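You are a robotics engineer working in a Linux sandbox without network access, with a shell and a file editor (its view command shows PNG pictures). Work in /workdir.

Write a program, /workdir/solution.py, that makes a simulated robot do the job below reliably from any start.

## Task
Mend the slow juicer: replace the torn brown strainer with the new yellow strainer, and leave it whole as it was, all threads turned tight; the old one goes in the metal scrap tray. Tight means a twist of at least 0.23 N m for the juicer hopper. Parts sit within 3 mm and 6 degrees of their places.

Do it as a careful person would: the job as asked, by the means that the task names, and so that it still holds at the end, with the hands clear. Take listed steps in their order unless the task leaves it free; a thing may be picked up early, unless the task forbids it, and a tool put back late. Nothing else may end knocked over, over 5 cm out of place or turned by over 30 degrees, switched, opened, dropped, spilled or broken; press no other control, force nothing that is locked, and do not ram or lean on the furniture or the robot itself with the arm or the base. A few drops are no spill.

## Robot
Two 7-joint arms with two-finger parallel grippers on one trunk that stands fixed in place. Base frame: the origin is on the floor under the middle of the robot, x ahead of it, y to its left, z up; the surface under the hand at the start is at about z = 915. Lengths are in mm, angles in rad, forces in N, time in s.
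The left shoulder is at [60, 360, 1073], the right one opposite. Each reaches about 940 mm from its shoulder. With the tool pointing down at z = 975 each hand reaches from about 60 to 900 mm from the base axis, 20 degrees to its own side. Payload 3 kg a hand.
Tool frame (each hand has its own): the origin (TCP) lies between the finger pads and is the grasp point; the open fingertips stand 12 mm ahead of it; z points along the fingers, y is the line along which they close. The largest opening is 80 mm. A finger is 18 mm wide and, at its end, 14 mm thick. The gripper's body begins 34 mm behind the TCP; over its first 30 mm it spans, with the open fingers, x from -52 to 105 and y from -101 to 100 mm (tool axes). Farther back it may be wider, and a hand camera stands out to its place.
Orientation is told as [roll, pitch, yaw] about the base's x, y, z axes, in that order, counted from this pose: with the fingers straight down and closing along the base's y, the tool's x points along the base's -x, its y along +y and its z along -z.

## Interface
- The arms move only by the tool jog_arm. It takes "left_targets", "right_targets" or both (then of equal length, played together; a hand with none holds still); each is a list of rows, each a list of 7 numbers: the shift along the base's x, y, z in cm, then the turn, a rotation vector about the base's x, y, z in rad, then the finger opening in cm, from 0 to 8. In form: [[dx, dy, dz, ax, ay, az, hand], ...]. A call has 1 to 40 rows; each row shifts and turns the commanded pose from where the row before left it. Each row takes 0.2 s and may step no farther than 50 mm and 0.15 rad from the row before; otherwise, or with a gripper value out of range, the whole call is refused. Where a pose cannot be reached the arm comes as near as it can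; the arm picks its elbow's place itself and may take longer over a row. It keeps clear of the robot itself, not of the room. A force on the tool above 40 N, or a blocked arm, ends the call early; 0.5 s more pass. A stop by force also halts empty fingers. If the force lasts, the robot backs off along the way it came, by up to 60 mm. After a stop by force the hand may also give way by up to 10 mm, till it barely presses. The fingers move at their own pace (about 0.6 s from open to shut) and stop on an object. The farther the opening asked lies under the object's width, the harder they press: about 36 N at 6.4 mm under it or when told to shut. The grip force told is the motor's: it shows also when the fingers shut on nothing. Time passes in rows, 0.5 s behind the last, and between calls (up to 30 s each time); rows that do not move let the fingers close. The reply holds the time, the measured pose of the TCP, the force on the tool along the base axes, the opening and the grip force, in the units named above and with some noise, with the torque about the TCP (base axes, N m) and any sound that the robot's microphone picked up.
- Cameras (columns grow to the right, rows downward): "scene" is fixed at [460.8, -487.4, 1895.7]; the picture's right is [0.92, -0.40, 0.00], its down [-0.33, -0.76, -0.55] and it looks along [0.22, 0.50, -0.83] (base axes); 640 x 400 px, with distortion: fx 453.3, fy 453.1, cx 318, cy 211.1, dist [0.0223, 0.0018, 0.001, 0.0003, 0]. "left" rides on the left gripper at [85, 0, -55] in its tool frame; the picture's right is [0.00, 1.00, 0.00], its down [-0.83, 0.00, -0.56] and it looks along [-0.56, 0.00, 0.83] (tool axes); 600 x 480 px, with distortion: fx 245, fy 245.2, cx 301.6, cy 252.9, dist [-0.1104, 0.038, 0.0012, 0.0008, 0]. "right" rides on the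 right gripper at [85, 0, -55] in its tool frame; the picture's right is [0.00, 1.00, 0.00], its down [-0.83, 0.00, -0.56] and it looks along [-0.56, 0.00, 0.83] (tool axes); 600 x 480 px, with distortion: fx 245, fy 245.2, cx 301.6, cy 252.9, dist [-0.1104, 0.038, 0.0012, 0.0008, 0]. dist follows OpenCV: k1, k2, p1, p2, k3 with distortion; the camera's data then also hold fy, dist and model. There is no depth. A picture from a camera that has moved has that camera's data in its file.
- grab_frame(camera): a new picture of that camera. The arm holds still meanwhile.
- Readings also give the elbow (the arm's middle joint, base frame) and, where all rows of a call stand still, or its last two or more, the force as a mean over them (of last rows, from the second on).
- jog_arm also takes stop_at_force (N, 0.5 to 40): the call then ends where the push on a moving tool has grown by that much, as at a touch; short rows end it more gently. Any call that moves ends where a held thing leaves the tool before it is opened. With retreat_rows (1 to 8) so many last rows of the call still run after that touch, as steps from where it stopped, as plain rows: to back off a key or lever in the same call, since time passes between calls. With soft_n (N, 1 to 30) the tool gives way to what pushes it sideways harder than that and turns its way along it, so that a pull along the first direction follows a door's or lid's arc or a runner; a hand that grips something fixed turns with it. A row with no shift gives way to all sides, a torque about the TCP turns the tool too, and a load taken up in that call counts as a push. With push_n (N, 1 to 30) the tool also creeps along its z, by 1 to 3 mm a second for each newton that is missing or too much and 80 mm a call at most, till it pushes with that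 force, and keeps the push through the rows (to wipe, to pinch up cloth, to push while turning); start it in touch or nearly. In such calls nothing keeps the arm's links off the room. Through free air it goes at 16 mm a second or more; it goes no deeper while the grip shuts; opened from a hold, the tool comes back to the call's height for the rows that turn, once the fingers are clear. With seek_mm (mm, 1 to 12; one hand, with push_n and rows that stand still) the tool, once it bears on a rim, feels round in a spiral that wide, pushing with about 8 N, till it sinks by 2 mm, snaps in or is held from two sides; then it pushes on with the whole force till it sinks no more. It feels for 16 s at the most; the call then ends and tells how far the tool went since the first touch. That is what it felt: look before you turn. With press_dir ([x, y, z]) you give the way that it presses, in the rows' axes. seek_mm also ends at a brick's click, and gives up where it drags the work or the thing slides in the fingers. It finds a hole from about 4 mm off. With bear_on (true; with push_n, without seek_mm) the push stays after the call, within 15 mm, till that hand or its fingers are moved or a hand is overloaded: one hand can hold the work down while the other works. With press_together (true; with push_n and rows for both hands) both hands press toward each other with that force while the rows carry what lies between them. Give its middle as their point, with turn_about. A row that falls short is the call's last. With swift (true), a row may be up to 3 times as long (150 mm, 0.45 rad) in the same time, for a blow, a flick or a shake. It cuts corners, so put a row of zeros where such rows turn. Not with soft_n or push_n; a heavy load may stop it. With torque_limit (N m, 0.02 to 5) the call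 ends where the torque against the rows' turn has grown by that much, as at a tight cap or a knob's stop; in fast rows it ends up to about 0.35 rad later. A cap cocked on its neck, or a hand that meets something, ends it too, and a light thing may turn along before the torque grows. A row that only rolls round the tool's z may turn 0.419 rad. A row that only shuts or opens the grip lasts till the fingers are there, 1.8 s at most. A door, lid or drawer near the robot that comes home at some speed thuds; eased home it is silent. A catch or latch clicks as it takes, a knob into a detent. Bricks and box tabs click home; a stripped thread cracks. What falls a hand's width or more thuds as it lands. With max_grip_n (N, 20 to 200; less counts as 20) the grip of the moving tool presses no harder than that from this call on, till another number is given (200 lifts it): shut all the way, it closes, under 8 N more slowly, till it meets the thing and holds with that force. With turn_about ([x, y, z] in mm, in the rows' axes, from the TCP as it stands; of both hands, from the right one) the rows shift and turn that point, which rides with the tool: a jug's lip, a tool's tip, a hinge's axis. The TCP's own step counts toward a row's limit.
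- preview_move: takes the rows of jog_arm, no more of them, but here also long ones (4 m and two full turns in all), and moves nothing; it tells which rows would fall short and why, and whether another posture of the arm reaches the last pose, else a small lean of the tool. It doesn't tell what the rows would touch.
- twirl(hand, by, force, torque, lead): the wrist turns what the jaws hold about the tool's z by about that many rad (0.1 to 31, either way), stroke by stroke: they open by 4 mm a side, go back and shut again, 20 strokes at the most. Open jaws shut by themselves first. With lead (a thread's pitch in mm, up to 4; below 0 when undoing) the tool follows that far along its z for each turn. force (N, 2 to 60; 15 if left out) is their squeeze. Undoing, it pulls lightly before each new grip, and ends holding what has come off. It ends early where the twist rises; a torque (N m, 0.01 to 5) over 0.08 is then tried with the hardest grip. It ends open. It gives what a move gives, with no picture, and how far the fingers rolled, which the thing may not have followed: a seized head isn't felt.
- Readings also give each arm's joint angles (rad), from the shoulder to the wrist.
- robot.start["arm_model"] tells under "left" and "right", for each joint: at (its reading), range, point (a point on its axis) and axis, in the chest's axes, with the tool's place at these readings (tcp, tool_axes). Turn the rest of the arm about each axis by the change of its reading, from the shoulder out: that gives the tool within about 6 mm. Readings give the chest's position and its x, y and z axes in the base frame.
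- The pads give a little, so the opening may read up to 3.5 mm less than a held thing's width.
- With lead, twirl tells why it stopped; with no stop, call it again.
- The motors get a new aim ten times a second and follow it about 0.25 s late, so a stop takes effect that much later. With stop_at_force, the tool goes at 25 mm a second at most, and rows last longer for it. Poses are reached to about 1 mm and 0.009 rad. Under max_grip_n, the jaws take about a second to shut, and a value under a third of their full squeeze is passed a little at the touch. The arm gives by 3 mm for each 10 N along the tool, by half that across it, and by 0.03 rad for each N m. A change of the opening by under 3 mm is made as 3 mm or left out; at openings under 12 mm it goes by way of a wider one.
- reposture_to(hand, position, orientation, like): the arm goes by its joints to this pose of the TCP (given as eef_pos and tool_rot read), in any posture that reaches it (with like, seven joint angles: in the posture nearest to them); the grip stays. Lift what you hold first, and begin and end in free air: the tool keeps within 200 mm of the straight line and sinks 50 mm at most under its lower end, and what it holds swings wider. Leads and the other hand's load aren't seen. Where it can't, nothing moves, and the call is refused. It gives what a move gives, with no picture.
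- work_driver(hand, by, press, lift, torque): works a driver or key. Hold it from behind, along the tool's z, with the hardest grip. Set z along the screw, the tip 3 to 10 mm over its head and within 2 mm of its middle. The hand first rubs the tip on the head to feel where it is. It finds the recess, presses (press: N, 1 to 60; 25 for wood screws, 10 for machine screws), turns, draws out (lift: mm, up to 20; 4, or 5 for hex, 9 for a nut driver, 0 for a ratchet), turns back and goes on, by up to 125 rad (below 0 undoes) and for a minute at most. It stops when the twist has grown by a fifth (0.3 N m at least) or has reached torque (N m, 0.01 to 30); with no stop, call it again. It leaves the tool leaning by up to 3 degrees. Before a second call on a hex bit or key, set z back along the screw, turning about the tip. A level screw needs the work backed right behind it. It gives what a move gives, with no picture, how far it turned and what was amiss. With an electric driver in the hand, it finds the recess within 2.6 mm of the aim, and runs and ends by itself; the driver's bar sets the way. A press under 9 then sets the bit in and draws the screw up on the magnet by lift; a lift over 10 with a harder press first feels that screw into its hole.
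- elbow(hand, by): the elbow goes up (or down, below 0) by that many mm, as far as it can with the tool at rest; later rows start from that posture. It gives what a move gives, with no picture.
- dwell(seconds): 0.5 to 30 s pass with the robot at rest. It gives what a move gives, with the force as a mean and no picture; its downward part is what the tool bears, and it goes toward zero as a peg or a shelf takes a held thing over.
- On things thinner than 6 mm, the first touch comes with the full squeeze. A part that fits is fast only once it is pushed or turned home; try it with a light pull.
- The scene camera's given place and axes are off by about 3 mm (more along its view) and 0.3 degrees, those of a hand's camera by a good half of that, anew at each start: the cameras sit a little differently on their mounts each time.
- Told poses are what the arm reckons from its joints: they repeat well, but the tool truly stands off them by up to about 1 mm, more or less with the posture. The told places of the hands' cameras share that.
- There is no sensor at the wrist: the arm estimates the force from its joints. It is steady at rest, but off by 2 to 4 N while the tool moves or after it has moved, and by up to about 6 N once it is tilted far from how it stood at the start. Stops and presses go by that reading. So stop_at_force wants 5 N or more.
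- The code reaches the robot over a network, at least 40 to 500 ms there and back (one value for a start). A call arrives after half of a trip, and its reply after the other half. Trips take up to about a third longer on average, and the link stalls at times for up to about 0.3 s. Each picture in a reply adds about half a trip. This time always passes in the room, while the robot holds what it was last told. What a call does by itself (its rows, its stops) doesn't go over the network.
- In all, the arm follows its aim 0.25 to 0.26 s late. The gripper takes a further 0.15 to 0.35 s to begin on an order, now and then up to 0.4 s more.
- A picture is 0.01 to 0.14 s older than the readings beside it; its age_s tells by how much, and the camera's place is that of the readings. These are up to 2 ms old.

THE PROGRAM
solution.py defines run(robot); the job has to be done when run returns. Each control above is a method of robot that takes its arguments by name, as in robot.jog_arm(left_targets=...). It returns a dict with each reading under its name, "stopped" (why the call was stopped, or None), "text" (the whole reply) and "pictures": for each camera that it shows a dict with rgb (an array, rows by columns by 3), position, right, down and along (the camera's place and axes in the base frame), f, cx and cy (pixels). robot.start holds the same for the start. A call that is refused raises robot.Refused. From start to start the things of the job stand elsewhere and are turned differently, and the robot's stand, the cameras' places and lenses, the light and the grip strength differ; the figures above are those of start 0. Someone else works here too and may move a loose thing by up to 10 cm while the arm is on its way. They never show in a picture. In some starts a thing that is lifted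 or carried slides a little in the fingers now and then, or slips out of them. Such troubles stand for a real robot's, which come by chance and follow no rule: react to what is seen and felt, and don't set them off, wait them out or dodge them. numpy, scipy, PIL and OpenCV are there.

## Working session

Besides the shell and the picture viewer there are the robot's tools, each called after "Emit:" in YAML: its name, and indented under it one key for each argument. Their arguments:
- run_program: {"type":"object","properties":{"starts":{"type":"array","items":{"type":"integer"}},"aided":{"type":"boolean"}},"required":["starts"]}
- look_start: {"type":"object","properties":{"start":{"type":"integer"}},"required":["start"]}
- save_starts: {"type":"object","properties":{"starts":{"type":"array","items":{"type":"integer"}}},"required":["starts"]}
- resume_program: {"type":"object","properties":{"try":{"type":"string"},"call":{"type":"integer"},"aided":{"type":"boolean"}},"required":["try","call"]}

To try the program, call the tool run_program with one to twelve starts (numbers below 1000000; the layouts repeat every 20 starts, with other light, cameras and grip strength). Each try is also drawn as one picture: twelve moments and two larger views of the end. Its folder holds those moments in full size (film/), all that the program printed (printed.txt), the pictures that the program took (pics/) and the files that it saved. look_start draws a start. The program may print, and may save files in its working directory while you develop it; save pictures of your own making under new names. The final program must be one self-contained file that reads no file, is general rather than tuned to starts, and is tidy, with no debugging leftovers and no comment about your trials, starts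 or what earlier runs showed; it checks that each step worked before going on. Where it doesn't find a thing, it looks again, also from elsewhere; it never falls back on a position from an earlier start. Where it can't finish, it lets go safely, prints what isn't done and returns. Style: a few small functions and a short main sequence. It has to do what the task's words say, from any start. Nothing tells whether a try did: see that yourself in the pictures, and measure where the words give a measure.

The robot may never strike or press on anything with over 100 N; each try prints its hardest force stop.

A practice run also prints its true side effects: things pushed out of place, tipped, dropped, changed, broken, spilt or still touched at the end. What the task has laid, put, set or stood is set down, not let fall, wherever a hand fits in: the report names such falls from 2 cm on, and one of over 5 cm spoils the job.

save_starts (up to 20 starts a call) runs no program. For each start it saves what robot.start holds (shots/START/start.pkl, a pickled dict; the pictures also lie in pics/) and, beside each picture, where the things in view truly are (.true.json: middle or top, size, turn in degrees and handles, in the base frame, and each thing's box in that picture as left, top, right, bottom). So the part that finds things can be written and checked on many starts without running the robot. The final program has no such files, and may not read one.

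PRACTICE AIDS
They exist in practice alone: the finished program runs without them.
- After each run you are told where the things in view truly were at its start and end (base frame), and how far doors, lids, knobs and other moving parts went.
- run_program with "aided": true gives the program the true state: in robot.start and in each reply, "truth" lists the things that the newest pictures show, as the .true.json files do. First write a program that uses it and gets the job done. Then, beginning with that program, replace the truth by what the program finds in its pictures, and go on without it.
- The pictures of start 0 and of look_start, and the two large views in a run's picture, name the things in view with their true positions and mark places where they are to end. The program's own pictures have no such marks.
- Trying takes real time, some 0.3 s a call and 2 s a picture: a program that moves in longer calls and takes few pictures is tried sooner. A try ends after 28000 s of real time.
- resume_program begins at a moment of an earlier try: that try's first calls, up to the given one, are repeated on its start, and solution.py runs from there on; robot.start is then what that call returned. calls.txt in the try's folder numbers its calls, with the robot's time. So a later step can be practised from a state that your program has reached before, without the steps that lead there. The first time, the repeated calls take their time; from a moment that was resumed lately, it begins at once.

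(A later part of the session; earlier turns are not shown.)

Emit:
run_program:
  starts: [0]
  aided: true

```text
start 0: the program ran to its end; ended at 23 s after 20 calls; force stops 0; side effects: none; picture: runs/002_start0/film.png
truly, at the start (base frame, mm): slow juicer middle [605.0, 88.0, 1017.0], turned -73.0 degrees; new yellow strainer middle [564.0, 348.0, 960.0], turned -91.0 degrees; juicer pusher middle [605.0, 89.0, 1180.0], turned -73.0 degrees; juicer hopper middle [605.0, 89.0, 1152.0], turned -73.0 degrees; torn brown strainer middle [605.0, 89.0, 1082.0], turned -73.0 degrees; scrap tray top [569.0, -218.0, 919.0], turned -122.0 degrees; small white board middle [564.0, 348.0, 919.0], turned -91.0 degrees; orange t-shirt middle [573.0, 569.0, 947.0], its own corners (two of the hem, then the upper outer ends) [[494.0, 565.0, 916.0], [566.0, 573.0, 916.0], [622.0, 471.0, 916.0], [518.0, 646.0, 916.0]], the middle of its top edge [657.0, 546.0, 920.0], 20% lying open
truly, at the end (base frame, mm): slow juicer middle [605.0, 88.0, 1017.0], turned -73.0 degrees; new yellow strainer middle [564.0, 348.0, 960.0], turned -91.0 degrees; juicer pusher middle [605.0, 89.0, 1180.0], turned -73.0 degrees; juicer hopper middle [605.0, 89.0, 1152.0], turned -73.0 degrees; torn brown strainer middle [605.0, 89.0, 1082.0], turned -73.0 degrees; scrap tray top [569.0, -218.0, 919.0], turned -122.0 degrees; metal scrap tray middle [569.0, -218.0, 929.0], turned -122.0 degrees; small white board middle [564.0, 348.0, 919.0], turned -91.0 degrees
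_eef_pos: [640.1, -118.9, 1330.4]
right_tool_rot: [0.0, -0.348, -0.003]
right_wrist_force: [0.6, -0.4, -1.0]
right_ft_torque: [-0.11, 0.1, 0.12]
right_width: 80.0
right_grasp_force: 0.1
right_joint angles: [0.227, 0.072, 0.222, 1.412, -0.169, 1.346, 0.461]
right_elbow: [156.1, -318.9, 1381.9]
right joints allow a turn about the tool's z of: [1.571, -4.014]
chest position: [0.3, 0.0, 1073.0]
chest axes: [[1.0, 0.0001, -0.0001], [-0.0001, 1.0, -0.0001], [0.0001, 0.0001, 1.0]]
dict_keys(['stopped', 'text', 'time', 'left_eef_pos', 'left_tool_rot', 'left_wrist_force', 'left_ft_torque', 'left_width', 'left_grasp_force', 'left_joint angles', 'left_elbow', 'right_eef_pos', 'right_tool_rot', 'right_wrist_force', 'right_ft_torque', 'right_width', 'right_grasp_force', 'right_joint angles', 'right_elbow', "right joints allow a turn about the tool's z of", 'chest position', 'chest axes', 'truth', 'pictures']) dict_keys([])
t=3.9 p=[760.2, -61.2, 1250.4] r=[0.0, -0.349, -0.003] F=[-0.3, -0.2, 0.9] T=[0.01, 0.12, -0.08] w=80.0 g=0.1 j=[0.321, 0.579, 0.211, 0.885, -0.281, 1.377, 0.496] stop=None
t=5.8 p=[763.5, -35.8, 1254.4] r=[-0.002, -0.342, -0.002] F=[-1.1, 0.9, 0.3] T=[-0.09, -0.01, -0.12] w=80.0 g=0.0 j=[0.419, 0.808, 0.171, 0.469, -0.293, 1.567, 0.478] stop=None
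t=7.8 p=[762.7, -214.7, 1184.2] r=[0.002, -0.342, -0.002] F=[-0.2, 0.4, 0.9] T=[0.01, 0.26, -0.12] w=80.0 g=0.1 j=[0.087, 0.309, 0.157, 1.473, -0.143, 1.033, 0.284] stop=None
t=9.6 p=[583.5, -294.8, 1314.7] r=[0.002, -0.044, 0.004] F=[0.1, 0.2, -0.3] T=[-0.03, 0.04, -0.13] w=80.0 g=0.0 j=[0.003, -0.079, 0.113, 1.541, 0.007, 1.634, 0.115] stop=None
t=12.6 p=[583.4, -195.4, 1163.7] r=[-0.003, -0.339, 1.574] F=[-0.4, -0.1, -0.4] T=[0.09, 0.19, -0.07] w=80.0 g=0.1 j=[0.15, -0.091, 0.049, 1.972, 0.36, 1.211, -1.494] stop=None
t=15.8 p=[583.4, -295.4, 1314.2] r=[-0.003, -0.044, -0.002] F=[0.3, 0.3, 0.1] T=[-0.22, 0.01, 0.03] w=80.0 g=0.1 j=[0.012, -0.079, 0.108, 1.541, -0.002, 1.635, 0.122] stop=None
t=17.6 p=[564.3, 347.9, 1100.4] r=[-0.002, 0.004, -0.004] F=[0.7, 0.6, 0.2] T=[0.14, 0.15, -0.02] w=80.0 g=0.1 j=[-0.005, -0.148, 0.028, 2.162, 0.005, 1.131, 0.017] stop=None
t=18.7 p=[564.3, 348.3, 1050.8] r=[-0.002, 0.002, -0.002] F=[1.6, 1.1, 3.1] T=[0.02, 0.01, -0.02] w=80.0 g=0.1 j=[-0.005, -0.105, 0.026, 2.246, 0.005, 1.002, 0.017] stop=None
t=22.3 p=[604.5, 89.3, 1280.5] r=[0.005, 0.004, 0.002] F=[3.3, -0.3, 2.0] T=[0.06, 0.26, -0.06] w=80.0 g=0.1 j=[0.246, 0.223, 0.264, 1.243, -0.061, 1.688, 0.497] stop=None
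```

```bash
cd /workdir; ls -R runs/002_start0 | head -60; cat runs/002_start0/calls.txt; python3 -c "
from PIL import Image
import pickle
for n in ['card1','card2','card3','card4','j1','s1','s2','j2']:
    d=pickle.load(open(f'runs/002_start0/{n}.pkl','rb'))
    im=Image.fromarray(d['pic']['rgb']); 
    im=im.resize((1500,1200),Image.LANCZOS).rotate(180); im.save(f'pics/{n}.png')
"
```

```text
runs/002_start0:
calls.txt
card1.pkl
card2.pkl
card3.pkl
card4.pkl
film
film.png
j1.pkl
j2.pkl
pics
printed.txt
s1.pkl
s2.pkl
solution.py

runs/002_start0/film:
00_0s.png
01_0s.png
02_6s.png
03_6s.png
04_13s.png
05_13s.png
06_18s.png
07_18s.png
08_23s.png
09_23s.png
10_23s.png
11_23s.png

runs/002_start0/pics:
000_left.json
000_left.png
000_right.json
000_right.png
000_scene.json
000_scene.png
002_right.json
002_right.png
004_right.json
004_right.png
007_right.json
007_right.png
009_right.json
009_right.png
013_right.json
013_right.png
016_left.json
016_left.png
019_left.json
019_left.png
022_left.json
022_left.png
023_scene.json
023_scene.png
1 1.7 s jog_arm
2 1.8 s grab_frame
3 3.9 s jog_arm
4 4.0 s grab_frame
5 5.8 s jog_arm
6 5.9 s grab_frame
7 7.8 s jog_arm
8 7.8 s grab_frame
9 9.6 s jog_arm
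10 12.6 s jog_arm
11 12.7 s grab_frame
12 15.8 s jog_arm
13 17.6 s jog_arm
14 17.7 s grab_frame
15 18.7 s jog_arm
16 18.7 s grab_frame
17 20.5 s jog_arm
18 22.3 s jog_arm
19 22.4 s grab_frame
20 22.5 s grab_frame
```

View /workdir/pics/card2.png

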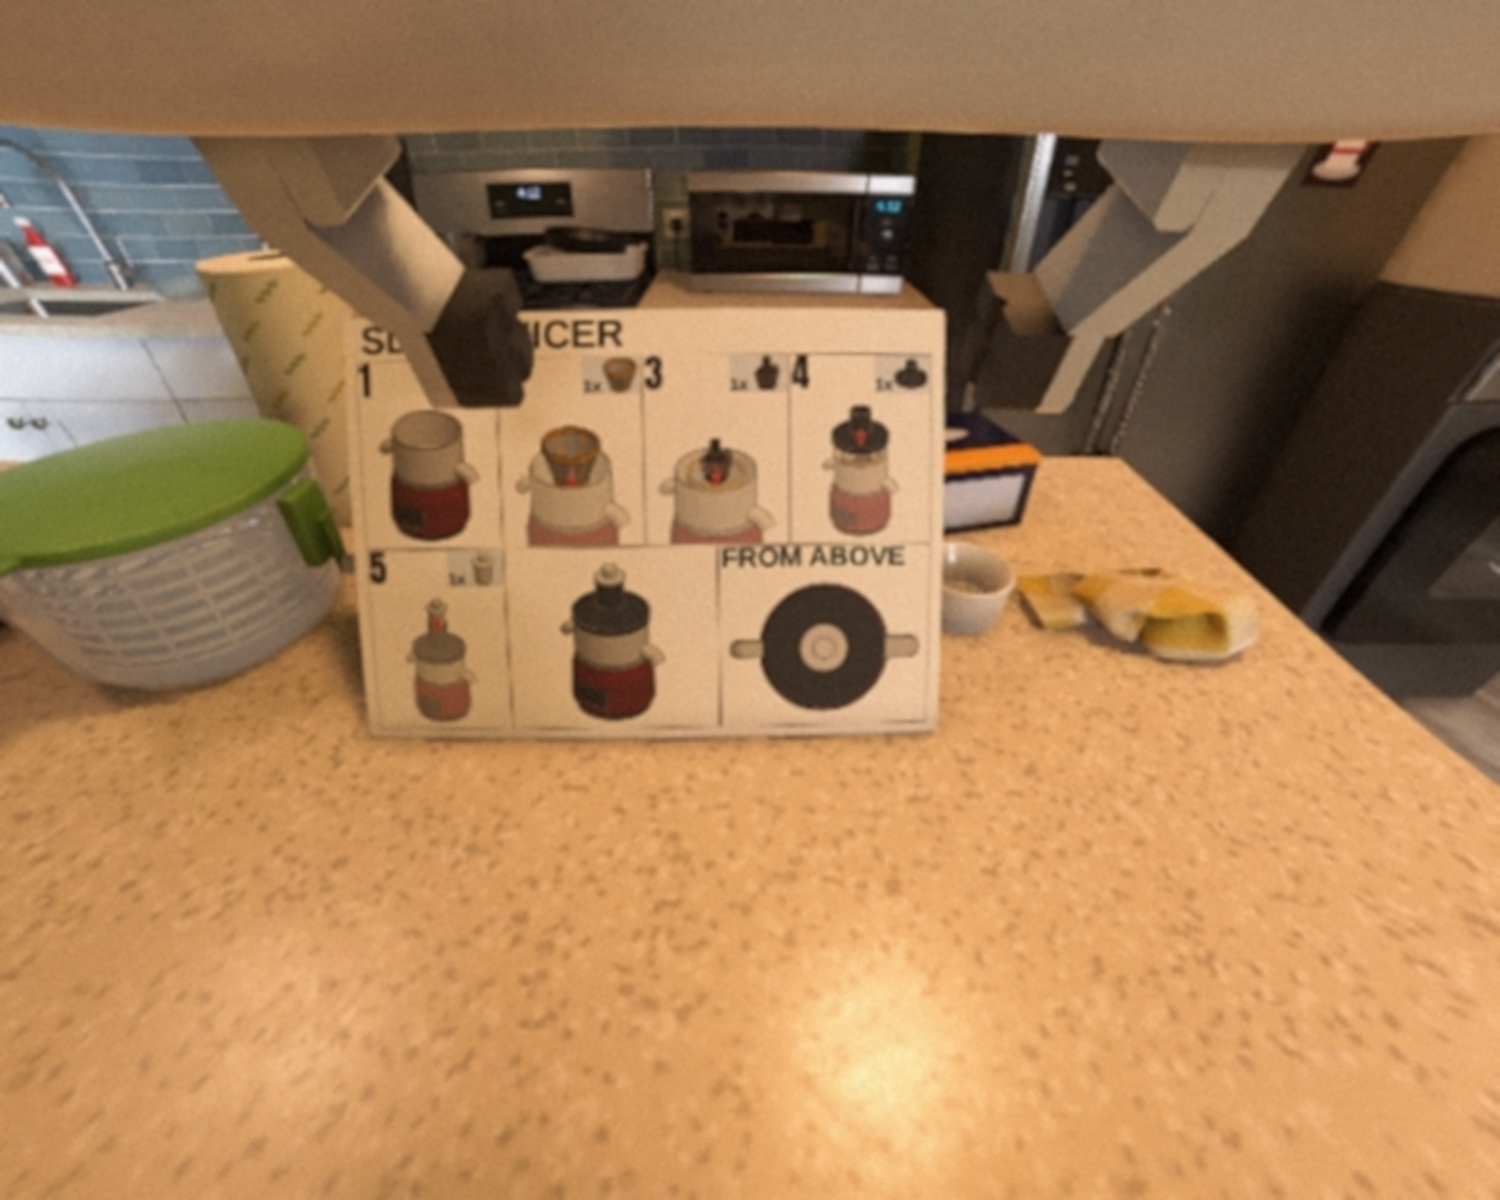

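```bash
cd /workdir; python3 -c "
from PIL import Image
import pickle
im=Image.new('RGB',(1800,1440))
for i,n in enumerate(['j1','s1','s2','j2']):
    d=pickle.load(open(f'runs/002_start0/{n}.pkl','rb'))
    im.paste(Image.fromarray(d['pic']['rgb']).resize((900,720),Image.LANCZOS).rotate(180),(900*(i%2),720*(i//2)))
im.save('pics/m.png')
"
```

```text
(no output)
```

View /workdir/pics/m.png

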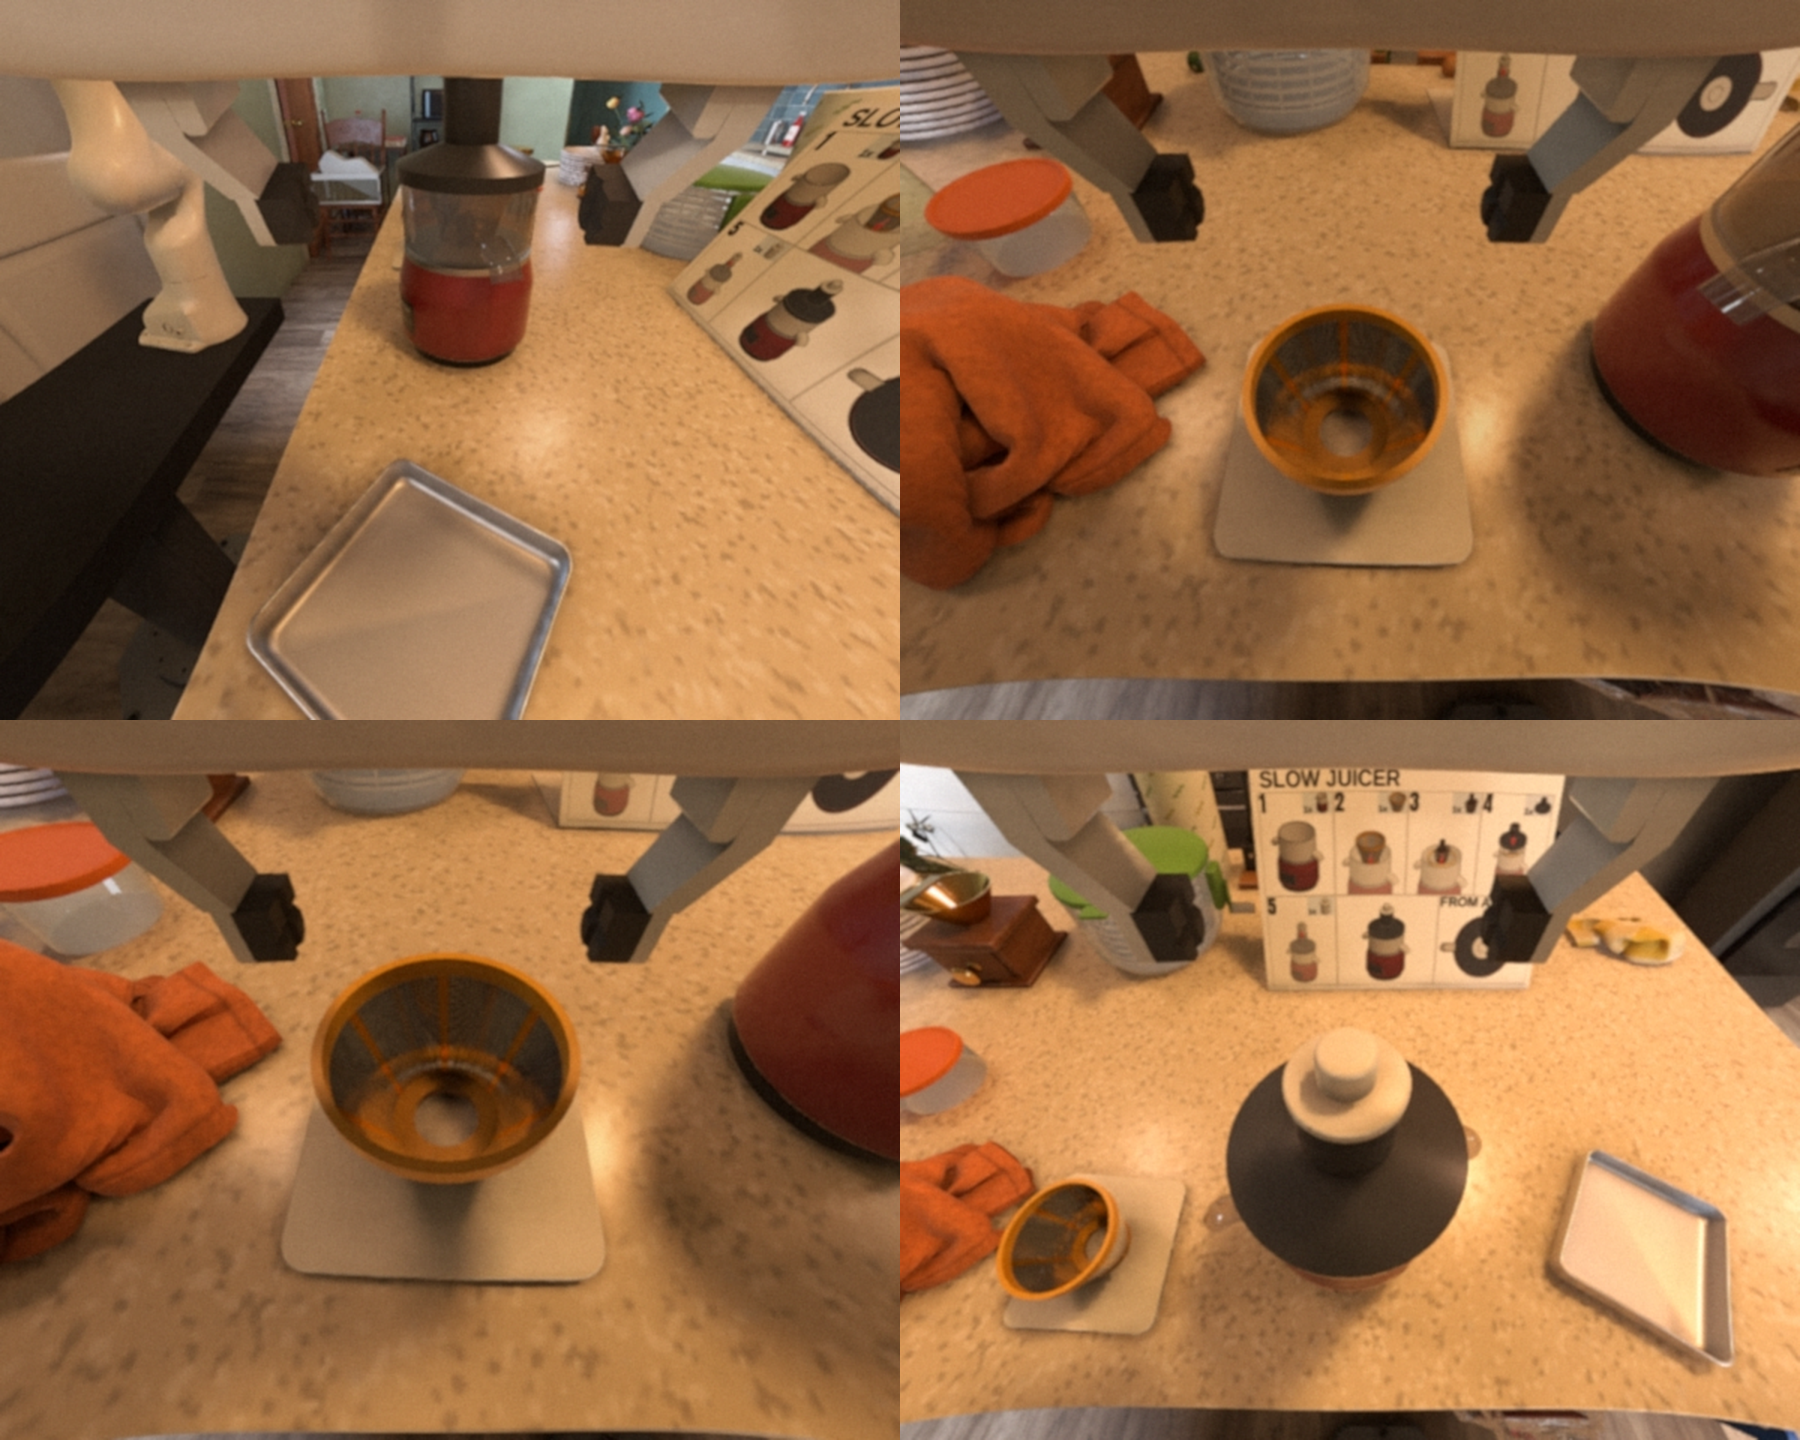

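```bash
cd /workdir; cat > lib.py <<'E'
import numpy as np, cv2, pickle
from scipy.spatial.transform import Rotation as Rot
R0 = np.diag([-1.0, 1.0, -1.0])
def rot_of(rpy): return Rot.from_euler('xyz', rpy).as_matrix() @ R0
def Rz(a): return Rot.from_rotvec([0,0,a]).as_matrix()
def Ry(a): return Rot.from_rotvec([0,a,0]).as_matrix()
def Rx(a): return Rot.from_rotvec([a,0,0]).as_matrix()
def TT(r,name):
    for t in r['truth']:
        if t['name']==name: return t
def show(r):
    for t in r['truth']:
        if 'juicer' in t['name'] or 'strainer' in t['name'] or 'auger' in t['name']: print('    ',{k:v for k,v in t.items() if k!='box'})
class Arm:
    def __init__(s, robot, side):
        s.r, s.side = robot, side
        s.last = robot.start
        s.sync()
        s.grip = 8.0
    def rows(s, p, R, step=45, turn=0.14):
        d = np.asarray(p, float)-s.p
        w = Rot.from_matrix(R @ s.R.T).as_rotvec()
        n = max(1, int(np.ceil(max(np.linalg.norm(d)/step, np.linalg.norm(w)/turn))))
        return [[*(d/n/10), *(w/n), s.grip] for _ in range(n)]
    def jog(s, rows, **kw):
        for i in range(0, len(rows), 40):
            s.last = s.r.jog_arm(**{s.side+'_targets': [[float(v) for v in r] for r in rows[i:i+40]]}, **kw)
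            if s.last['stopped']: break
        s.sync(); print(s.brief())
        extra=[l for l in s.last['text'].split('\n') if not l.startswith(('time','left','right','chest'))]
        if extra: print('   >>',extra)
        return s.last
    def go(s, p=None, R=None, grip=None, step=45, turn=0.14, still=0, **kw):
        p = s.p if p is None else np.asarray(p, float)
        R = s.R if R is None else R
        if grip is not None: s.grip = grip
        return s.jog(s.rows(p, R, step, turn) + [[0,0,0,0,0,0,s.grip]]*still, **kw)
    def by(s, d, **kw): return s.go(s.p+np.array(d,float), **kw)
    def hand(s, w, **kw):
        s.grip=w
        return s.jog([[0,0,0,0,0,0,w]]*3, **kw)
    def call(s, name, **kw):
        s.last=getattr(s.r,name)(**kw); s.sync(); print(name, kw, s.brief())
        extra=[l for l in s.last['text'].split('\n') if not l.startswith(('time','left','right','chest'))]
        if extra: print('   >>',extra)
        return s.last
    def sync(s):
        s.p = np.array(s.last[s.side+'_eef_pos'], float); s.R = rot_of(s.last[s.side+'_tool_rot'])
    def brief(s):
        L=s.last; a=s.side
        return f"{a[0]} t={L['time']} p={L[a+'_eef_pos']} r={L[a+'_tool_rot']} F={L[a+'_wrist_force']} T={L[a+'_ft_torque']} w={L[a+'_width']} g={L[a+'_grasp_force']} j7={L[a+'_joint angles'][6]} stop={L['stopped']}"
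    def look(s, name=None, cam=None):
        cam=cam or s.side
        r = s.r.grab_frame(camera=cam)
        pic = r['pictures'][cam]
        s.seen=r
        if name: pickle.dump({'pic':pic,'truth':r.get('truth'),'p':r.get(s.side+'_eef_pos'),'rot':r.get(s.side+'_tool_rot')}, open(name+'.pkl','wb'))
        return pic
E
cat > mont.py <<'E'
import sys,pickle,glob
from PIL import Image
# mont.py dir scale cols names...
d=sys.argv[1]; sc=float(sys.argv[2]); cols=int(sys.argv[3]); names=sys.argv[4:]
W,H=int(600*sc),int(480*sc)
im=Image.new('RGB',(W*cols,H*((len(names)+cols-1)//cols)))
for i,n in enumerate(names):
    a=pickle.load(open(f'{d}/{n}.pkl','rb'))['pic']['rgb']
    p=Image.fromarray(a)
    if a.shape[1]==600: p=p.rotate(180)
    im.paste(p.resize((W,int(W*a.shape[0]/a.shape[1])),Image.LANCZOS),(W*(i%cols),H*(i//cols)))
im.save('pics/m.png')
E
cat lib.py > solution.py; cat >> solution.py <<'E'
def run(robot):
    L, Rr = Arm(robot,'left'), Arm(robot,'right')
    c=np.array(TT(robot.start,'juicer pusher')['centre'][:2])
    Rr.go([c[0],c[1]-230,1300], Rz(np.pi/2)@R0)
    Rr.go([c[0],c[1]-190,1250], Rz(np.pi/2)@Ry(-0.5)@R0)
    Rr.look('a0')
    L.go([*c,1280],R0,grip=5)
    L.go([*c,1213],R0)
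    L.hand(0,max_grip_n=30)
    Rr.look('a1')
    L.by([0,0,80],step=15,still=3)
    Rr.look('a2'); show(Rr.seen)
    L.go([c[0]+130,c[1]+200,1300],R0)
    L.go([c[0]+130,c[1]+200,1000],R0,still=3)
    L.by([0,0,-20],step=3,stop_at_force=6)
    L.hand(5)
    L.by([0,0,100]); L.look('a3'); show(L.seen)
    L.go([c[0]+130,c[1]+200,1300],R0)
    L.go([*c,1280],R0,grip=8)
    L.look('a4')
    L.go([*c,1178],R0)
    L.hand(0,max_grip_n=40)
    Rr.look('a5'); show(Rr.seen)
    for i in range(6):
        L.jog([[0,0,0,0,0,0.1,0]]*3+[[0,0,0,0,0,0,0]]*2)
        Rr.look('b%d'%i); show(Rr.seen)
E
```

```text
(no output)
```

Emit:
run_program:
  starts: [0]
  aided: true

```text
start 0: the program ran to its end; ended at 40 s after 33 calls; force stops 0; side effects: juicer hopper is still touched; picture: runs/003_start0/film.png
truly, at the start (base frame, mm): slow juicer middle [605.0, 88.0, 1017.0], turned -73.0 degrees; new yellow strainer middle [564.0, 348.0, 960.0], turned -91.0 degrees; juicer pusher middle [605.0, 89.0, 1180.0], turned -73.0 degrees; juicer hopper middle [605.0, 89.0, 1152.0], turned -73.0 degrees; torn brown strainer middle [605.0, 89.0, 1082.0], turned -73.0 degrees; scrap tray top [569.0, -218.0, 919.0], turned -122.0 degrees; small white board middle [564.0, 348.0, 919.0], turned -91.0 degrees; orange t-shirt middle [573.0, 569.0, 947.0], its own corners (two of the hem, then the upper outer ends) [[494.0, 565.0, 916.0], [566.0, 573.0, 916.0], [622.0, 471.0, 916.0], [518.0, 646.0, 916.0]], the middle of its top edge [657.0, 546.0, 920.0], 20% lying open
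truly, at the end (base frame, mm): slow juicer middle [605.0, 88.0, 1017.0], turned -73.0 degrees; new yellow strainer middle [564.0, 348.0, 960.0], turned -91.0 degrees; juicer auger middle [605.0, 88.0, 1092.0], turned -73.0 degrees; juicer pusher middle [734.0, 289.0, 955.0], turned -73.0 degrees; juicer hopper middle [605.0, 89.0, 1154.0], turned 30.0 degrees; torn brown strainer middle [605.0, 89.0, 1082.0], turned -73.0 degrees; scrap tray top [569.0, -218.0, 919.0], turned -122.0 degrees; metal scrap tray middle [569.0, -218.0, 929.0], turned -122.0 degrees; small white board middle [564.0, 348.0, 919.0], turned -91.0 degrees
truly, parts that move: salad spinner crank turns from 0 (shut) to 360 (open) degrees: -0 at the start, -0 to -0 on the way, -0 at the end; salad spinner basket turns from 0 (shut) to 90 (open) degrees: 0 at the start, 0 to 0 on the way, 0 at the end; salad spinner lid turns from 0 (shut) to 100 (open) degrees: -0 at the start, -0 to -0 on the way, -0 at the end
r pusher', 'centre': [734.0, 289.0, 955.0], 'size': [56.0, 56.0, 80.0], 'yaw': -73.0, 'tilt': 0, 'foot_top_z': [915.0, 995.0]}
     {'name': 'juicer hopper', 'centre': [605.0, 89.0, 1154.0], 'size': [147.0, 147.0, 85.0], 'yaw': -4.0, 'tilt': 0, 'foot_top_z': [1112.0, 1197.0]}
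     {'name': 'torn brown strainer', 'centre': [605.0, 89.0, 1082.0], 'size': [100.0, 100.0, 72.0], 'yaw': -73.0, 'tilt': 0, 'foot_top_z': [1046.0, 1118.0]}
l t=37.5 p=[604.6, 89.2, 1180.2] r=[0.0, 0.0, 1.496] F=[2.7, 0.6, 4.6] T=[0.04, 0.25, 0.01] w=54.0 g=35.8 j7=1.965 stop=None
     {'name': 'slow juicer', 'centre': [605.0, 88.0, 1017.0], 'size': [229.0, 156.0, 205.0], 'yaw': -73.0, 'tilt': 0, 'foot_top_z': [915.0, 1120.0]}
     {'name': 'new yellow strainer', 'centre': [564.0, 348.0, 960.0], 'size': [100.0, 100.0, 72.0], 'yaw': -91.0, 'tilt': 0, 'foot_top_z': [924.0, 996.0]}
     {'name': 'juicer auger', 'centre': [605.0, 88.0, 1092.0], 'size': [60.0, 60.0, 72.0], 'yaw': -73.0, 'tilt': 0, 'foot_top_z': [1056.0, 1128.0]}
     {'name': 'juicer pusher', 'centre': [734.0, 289.0, 955.0], 'size': [56.0, 56.0, 80.0], 'yaw': -73.0, 'tilt': 0, 'foot_top_z': [915.0, 995.0]}
     {'name': 'juicer hopper', 'centre': [605.0, 89.0, 1154.0], 'size': [147.0, 147.0, 85.0], 'yaw': 13.0, 'tilt': 0, 'foot_top_z': [1112.0, 1197.0]}
     {'name': 'torn brown strainer', 'centre': [605.0, 89.0, 1082.0], 'size': [100.0, 100.0, 72.0], 'yaw': -73.0, 'tilt': 0, 'foot_top_z': [1046.0, 1118.0]}
l t=39.5 p=[604.7, 89.1, 1180.6] r=[0.0, 0.002, 1.796] F=[1.5, -2.0, 8.3] T=[0.51, 0.17, -0.05] w=54.0 g=35.9 j7=2.059 stop=None
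     {'name': 'slow juicer', 'centre': [605.0, 88.0, 1017.0], 'size': [229.0, 156.0, 205.0], 'yaw': -73.0, 'tilt': 0, 'foot_top_z': [915.0, 1120.0]}
     {'name': 'new yellow strainer', 'centre': [564.0, 348.0, 960.0], 'size': [100.0, 100.0, 72.0], 'yaw': -91.0, 'tilt': 0, 'foot_top_z': [924.0, 996.0]}
     {'name': 'juicer auger', 'centre': [605.0, 88.0, 1092.0], 'size': [60.0, 60.0, 72.0], 'yaw': -73.0, 'tilt': 0, 'foot_top_z': [1056.0, 1128.0]}
     {'name': 'juicer pusher', 'centre': [734.0, 289.0, 955.0], 'size': [56.0, 56.0, 80.0], 'yaw': -73.0, 'tilt': 0, 'foot_top_z': [915.0, 995.0]}
     {'name': 'juicer hopper', 'centre': [605.0, 89.0, 1154.0], 'size': [147.0, 147.0, 85.0], 'yaw': 30.0, 'tilt': 0, 'foot_top_z': [1112.0, 1197.0]}
     {'name': 'torn brown strainer', 'centre': [605.0, 89.0, 1082.0], 'size': [100.0, 100.0, 72.0], 'yaw': -73.0, 'tilt': 0, 'foot_top_z': [1046.0, 1118.0]}
```

```bash
cd /workdir; grep -v "^     {" runs/003_start0/printed.txt; grep hopper runs/003_start0/printed.txt | grep "^     {"; python3 mont.py runs/003_start0 1.5 2 a0 a2 a4 a5
```

```text
r t=3.1 p=[605.0, -140.1, 1300.8] r=[0.0, -0.004, 1.575] F=[0.0, 0.3, 0.3] T=[-0.15, -0.09, -0.09] w=80.0 g=0.1 j7=-1.176 stop=None
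r t=4.4 p=[604.9, -101.8, 1250.2] r=[0.0, -0.499, 1.569] F=[-1.4, -1.9, 0.4] T=[0.25, 0.05, -0.2] w=80.0 g=0.1 j7=-1.358 stop=None
l t=6.5 p=[604.4, 88.7, 1279.8] r=[0.002, -0.001, 0.0] F=[0.4, -0.8, 1.3] T=[0.02, -0.01, -0.09] w=50.0 g=0.0 j7=0.496 stop=None
l t=7.5 p=[605.1, 89.7, 1213.2] r=[-0.002, -0.002, 0.0] F=[1.3, -0.7, 1.8] T=[0.24, 0.19, 0.07] w=50.0 g=0.0 j7=0.485 stop=None
l t=9.6 p=[605.5, 89.6, 1212.8] r=[-0.004, -0.002, 0.0] F=[1.2, 0.1, 1.4] T=[0.16, 0.15, 0.03] w=24.5 g=28.4 j7=0.485 stop=None
l t=12.1 p=[605.2, 89.8, 1292.9] r=[-0.002, -0.002, -0.002] F=[0.5, 0.5, -0.1] T=[-0.04, 0.14, -0.05] w=24.5 g=28.2 j7=0.492 stop=None
l t=14.1 p=[714.4, 259.1, 1297.9] r=[-0.002, 0.001, 0.005] F=[1.3, -1.3, -1.3] T=[0.27, 0.25, 0.08] w=24.5 g=28.3 j7=0.183 stop=None
l t=17.0 p=[734.9, 288.5, 999.7] r=[0.003, -0.002, -0.002] F=[1.2, 1.3, -0.2] T=[0.08, 0.1, 0.03] w=24.5 g=28.4 j7=0.141 stop=None
l t=18.8 p=[734.7, 288.6, 987.9] r=[0.003, -0.002, -0.002] F=[1.1, -0.9, 2.1] T=[0.21, 0.12, -0.09] w=24.5 g=29.0 j7=0.143 stop=stopped in row 7 (left hand): the force on the tool changed by as much as was asked; the commanded pose now lies on the row's line, as far along as the tool got
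   >> ["stopped in row 7 (left hand): the force on the tool changed by as much as was asked; the commanded pose now lies on the row's line, as far along as the tool got"]
l t=20.4 p=[734.7, 288.6, 987.9] r=[0.003, -0.002, -0.002] F=[0.9, -1.0, 2.0] T=[0.2, 0.13, -0.09] w=50.5 g=0.1 j7=0.143 stop=None
l t=21.6 p=[734.4, 288.8, 1087.8] r=[0.003, -0.002, -0.002] F=[2.1, -2.9, 1.0] T=[0.3, 0.29, -0.05] w=50.5 g=0.0 j7=0.134 stop=None
l t=23.7 p=[733.3, 288.8, 1277.6] r=[-0.002, 0.002, -0.004] F=[-0.1, 0.5, 0.2] T=[-0.08, 0.04, -0.03] w=50.5 g=0.1 j7=0.117 stop=None
l t=25.8 p=[604.9, 88.9, 1279.5] r=[0.005, 0.0, 0.004] F=[1.0, 0.8, 0.8] T=[-0.11, 0.3, -0.09] w=80.0 g=0.0 j7=0.489 stop=None
l t=27.1 p=[605.1, 88.9, 1178.9] r=[0.002, 0.0, 0.003] F=[1.2, 0.3, 0.0] T=[0.09, 0.17, 0.01] w=80.0 g=0.0 j7=0.482 stop=None
l t=29.1 p=[605.4, 88.7, 1178.5] r=[-0.003, 0.004, -0.002] F=[0.7, 0.2, 0.0] T=[0.02, 0.17, 0.02] w=54.0 g=36.0 j7=0.473 stop=None
l t=30.8 p=[605.4, 88.8, 1178.9] r=[-0.004, 0.004, 0.295] F=[1.4, -0.8, 2.3] T=[0.17, 0.27, 0.02] w=54.0 g=36.0 j7=0.768 stop=None
l t=32.5 p=[605.0, 89.1, 1179.1] r=[-0.002, 0.004, 0.601] F=[1.4, -1.6, 2.3] T=[0.38, 0.05, 0.21] w=54.0 g=35.6 j7=1.073 stop=None
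l t=34.2 p=[604.9, 89.2, 1179.4] r=[-0.002, 0.002, 0.897] F=[2.7, -0.3, 3.6] T=[0.09, 0.21, -0.05] w=54.0 g=35.4 j7=1.368 stop=None
l t=35.8 p=[604.7, 89.2, 1179.8] r=[0.0, 0.002, 1.197] F=[0.3, 0.6, 2.5] T=[-0.14, 0.12, 0.03] w=54.0 g=36.0 j7=1.669 stop=None
l t=37.5 p=[604.6, 89.2, 1180.2] r=[0.0, 0.0, 1.496] F=[2.7, 0.6, 4.6] T=[0.04, 0.25, 0.01] w=54.0 g=35.8 j7=1.965 stop=None
l t=39.5 p=[604.7, 89.1, 1180.6] r=[0.0, 0.002, 1.796] F=[1.5, -2.0, 8.3] T=[0.51, 0.17, -0.05] w=54.0 g=35.9 j7=2.059 stop=None
     {'name': 'juicer hopper', 'centre': [605.0, 89.0, 1152.0], 'size': [147.0, 147.0, 85.0], 'yaw': -73.0, 'tilt': 0, 'foot_top_z': [1110.0, 1195.0]}
     {'name': 'juicer hopper', 'centre': [605.0, 89.0, 1152.0], 'size': [147.0, 147.0, 85.0], 'yaw': -73.0, 'tilt': 0, 'foot_top_z': [1110.0, 1195.0]}
     {'name': 'juicer hopper', 'centre': [605.0, 89.0, 1152.0], 'size': [147.0, 147.0, 85.0], 'yaw': -73.0, 'tilt': 0, 'foot_top_z': [1110.0, 1195.0]}
     {'name': 'juicer hopper', 'centre': [605.0, 89.0, 1153.0], 'size': [147.0, 147.0, 85.0], 'yaw': -56.0, 'tilt': 0, 'foot_top_z': [1110.0, 1195.0]}
     {'name': 'juicer hopper', 'centre': [605.0, 89.0, 1153.0], 'size': [147.0, 147.0, 85.0], 'yaw': -38.0, 'tilt': 0, 'foot_top_z': [1111.0, 1196.0]}
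     {'name': 'juicer hopper', 'centre': [605.0, 89.0, 1154.0], 'size': [147.0, 147.0, 85.0], 'yaw': -21.0, 'tilt': 0, 'foot_top_z': [1111.0, 1196.0]}
     {'name': 'juicer hopper', 'centre': [605.0, 89.0, 1154.0], 'size': [147.0, 147.0, 85.0], 'yaw': -4.0, 'tilt': 0, 'foot_top_z': [1112.0, 1197.0]}
     {'name': 'juicer hopper', 'centre': [605.0, 89.0, 1154.0], 'size': [147.0, 147.0, 85.0], 'yaw': 13.0, 'tilt': 0, 'foot_top_z': [1112.0, 1197.0]}
     {'name': 'juicer hopper', 'centre': [605.0, 89.0, 1154.0], 'size': [147.0, 147.0, 85.0], 'yaw': 30.0, 'tilt': 0, 'foot_top_z': [1112.0, 1197.0]}
```

View /workdir/pics/m.png

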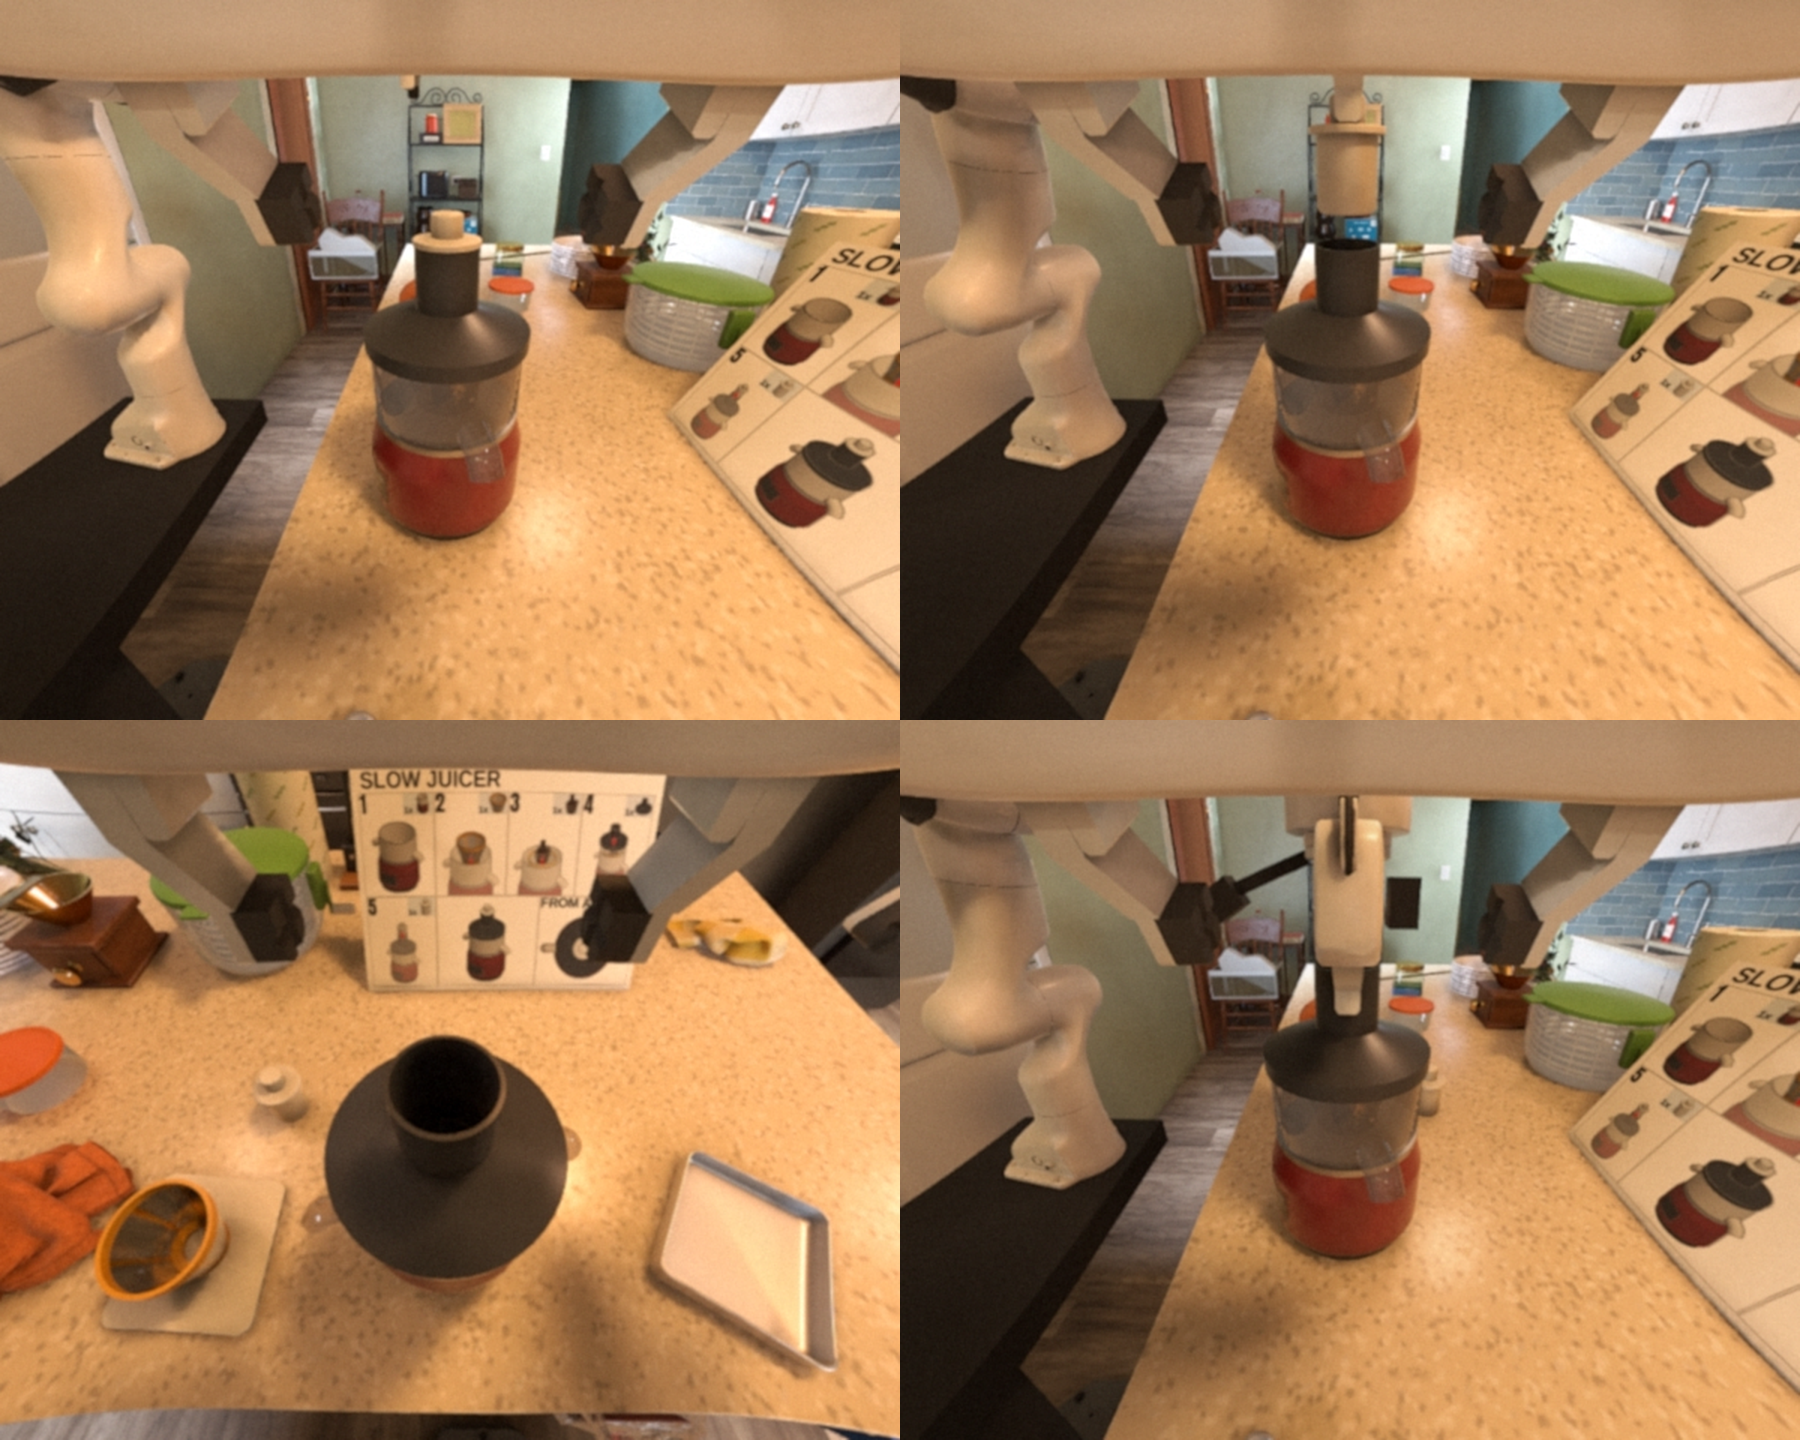

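```bash
cd /workdir; cat lib.py > solution.py; cat >> solution.py <<'E'
def hop(r):
    t=TT(r,'juicer hopper'); print('   hopper',t['centre'],t['yaw'],t['tilt'],t['foot_top_z'], 'base', TT(r,'slow juicer')['centre'],TT(r,'slow juicer')['yaw'])
def run(robot):
    L, Rr = Arm(robot,'left'), Arm(robot,'right')
    c=np.array([605,89.])
    L.grip=0
    L.call('dwell',seconds=1)
    L.by([0,0,6],step=1,stop_at_force=8)
    Rr.look(); hop(Rr.seen)
    L.hand(8)
    Rr.go([c[0],c[1]-260,1250], Rz(np.pi/2)@Ry(-0.5)@R0)
    L.go([*c,1181],R0)
    L.go([*c,1181],Rz(-2)@R0)
    L.hand(0,max_grip_n=40)
    Rr.look(); hop(Rr.seen)
    for i in range(11):
        L.jog([[0,0,0.013,0,0,0.1,0]]*3+[[0,0,0,0,0,0,0]]*2)
        Rr.look(); hop(Rr.seen)
        z=L.p[2]
        r=L.by([0,0,6],step=1,stop_at_force=8)
        if not r['stopped']: break
        L.go([*c,z])
    Rr.look('c0'); hop(Rr.seen)
E
```

```text
(no output)
```

Emit:
resume_program:
  try: "runs/003_start0"
  call: 33
  aided: true

```text
start 0: the program ran to its end; ended at 58 s after 13 calls; force stops 0; side effects: juicer hopper is still touched; picture: runs/004_start0/film.png
truly, at the start (base frame, mm): slow juicer middle [605.0, 88.0, 1017.0], turned -73.0 degrees; new yellow strainer middle [564.0, 348.0, 960.0], turned -91.0 degrees; juicer pusher middle [605.0, 89.0, 1180.0], turned -73.0 degrees; juicer hopper middle [605.0, 89.0, 1152.0], turned -73.0 degrees; torn brown strainer middle [605.0, 89.0, 1082.0], turned -73.0 degrees; scrap tray top [569.0, -218.0, 919.0], turned -122.0 degrees; small white board middle [564.0, 348.0, 919.0], turned -91.0 degrees; orange t-shirt middle [573.0, 569.0, 947.0], its own corners (two of the hem, then the upper outer ends) [[494.0, 565.0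, 916.0], [566.0, 573.0, 916.0], [622.0, 471.0, 916.0], [518.0, 646.0, 916.0]], the middle of its top edge [657.0, 546.0, 920.0], 20% lying open
truly, at the end (base frame, mm): slow juicer middle [605.0, 88.0, 1017.0], turned -73.0 degrees; new yellow strainer middle [564.0, 348.0, 960.0], turned -91.0 degrees; juicer pusher middle [734.0, 289.0, 955.0], turned -73.0 degrees; juicer hopper middle [606.0, 88.0, 1160.0], turned 47.0 degrees; torn brown strainer middle [605.0, 89.0, 1082.0], turned -73.0 degrees; scrap tray top [569.0, -218.0, 919.0], turned -122.0 degrees; metal scrap tray middle [569.0, -218.0, 929.0], turned -122.0 degrees; small white board middle [564.0, 348.0, 919.0], turned -91.0 degrees
truly, parts that move: salad spinner crank turns from 0 (shut) to 360 (open) degrees: -0 at the start, -0 to -0 on the way, -0 at the end; salad spinner basket turns from 0 (shut) to 90 (open) degrees: 0 at the start, 0 to 0 on the way, 0 at the end; salad spinner lid turns from 0 (shut) to 100 (open) degrees: -0 at the start, -0 to -0 on the way, -0 at the end
dwell {'seconds': 1} l t=41.2 p=[605.0, 88.9, 1180.7] r=[-0.002, 0.001, 1.796] F=[2.5, 0.5, 9.8] T=[-0.03, 0.66, -0.05] w=54.0 g=35.6 j7=2.059 stop=None
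l t=43.0 p=[605.3, 88.8, 1184.5] r=[-0.002, 0.001, 1.796] F=[1.3, -0.8, -0.6] T=[0.22, 0.35, 0.02] w=54.0 g=35.9 j7=2.059 stop=None
   hopper [606.0, 89.0, 1158.0] 30.0 0 [1116.0, 1201.0] base [605.0, 88.0, 1017.0] -73.0
l t=44.7 p=[605.4, 88.8, 1184.4] r=[-0.002, 0.001, 1.796] F=[1.1, -1.3, 0.1] T=[0.28, 0.37, 0.01] w=80.0 g=0.1 j7=2.059 stop=None
r t=45.6 p=[605.5, -171.7, 1249.9] r=[0.0, -0.501, 1.569] F=[-1.2, -0.4, -1.5] T=[0.2, 0.18, 0.1] w=80.0 g=0.0 j7=-1.473 stop=None
l t=48.8 p=[605.1, 89.6, 1180.3] r=[-0.005, 0.0, -0.003] F=[1.7, 0.0, 1.7] T=[0.18, 0.29, 0.02] w=80.0 g=0.1 j7=0.339 stop=None
l t=52.4 p=[605.2, 89.7, 1180.7] r=[0.0, 0.0, -1.997] F=[1.2, -0.4, 0.5] T=[0.16, 0.17, -0.04] w=80.0 g=0.0 j7=-1.616 stop=None
l t=54.1 p=[605.1, 89.7, 1180.4] r=[-0.002, 0.0, -1.995] F=[0.6, -0.3, 0.5] T=[0.15, 0.1, -0.02] w=54.0 g=36.4 j7=-1.614 stop=None
   hopper [605.0, 89.0, 1155.0] 30.0 0 [1112.0, 1197.0] base [605.0, 88.0, 1017.0] -73.0
l t=55.8 p=[604.8, 89.4, 1180.5] r=[0.0, 0.002, -1.697] F=[1.2, 0.6, 1.5] T=[0.07, 0.1, -0.11] w=54.0 g=36.1 j7=-1.316 stop=None
   hopper [605.0, 89.0, 1155.0] 47.0 0 [1112.0, 1197.0] base [605.0, 88.0, 1017.0] -73.0
l t=57.7 p=[605.3, 88.9, 1186.5] r=[0.002, 0.002, -1.697] F=[0.0, -1.5, -2.1] T=[0.12, 0.04, -0.2] w=54.0 g=36.2 j7=-1.316 stop=None
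   hopper [606.0, 88.0, 1161.0] 47.0 0 [1118.0, 1203.0] base [605.0, 88.0, 1017.0] -73.0
```

```bash
cd /workdir; cat lib.py > solution.py; cat >> solution.py <<'E'
def run(robot):
    L, Rr = Arm(robot,'left'), Arm(robot,'right')
    c=np.array([605,89.])
    L.grip=0
    L.by([0,0,70],step=15,still=3)
    Rr.look('d0'); show(Rr.seen)
    L.go(R=R0)
    L.go([770,150,1260])
    L.go([770,150,1000],still=3)
    L.by([0,0,-30],step=3,stop_at_force=6)
    L.hand(8)
    L.go([770,150,1260])
    L.go([*c,1260]); L.look('d1'); show(L.seen)
    L.go([*c,1180]); L.look('d2')
    L.go([c[0]+60,c[1],1200]); L.look('d3')
    L.go([c[0]+20,c[1],1170],Ry(0.4)@R0); L.look('d4')
    L.go([c[0],c[1],1300],R0)
    Rr.go([c[0],c[1]-100,1180], Rz(np.pi/2)@Ry(-0.4)@R0)
    Rr.look('d5')
    Rr.go([c[0],c[1]-260,1250], Rz(np.pi/2)@Ry(-0.5)@R0)
    L.go([*c,1160],grip=4)
    L.go([*c,1120],step=5,stop_at_force=8)
    L.hand(0,max_grip_n=30)
    L.look('d6')
    L.by([0,0,90],step=10,still=3)
    Rr.look('d7'); show(Rr.seen)
    L.look('d8')
E
```

```text
(no output)
```

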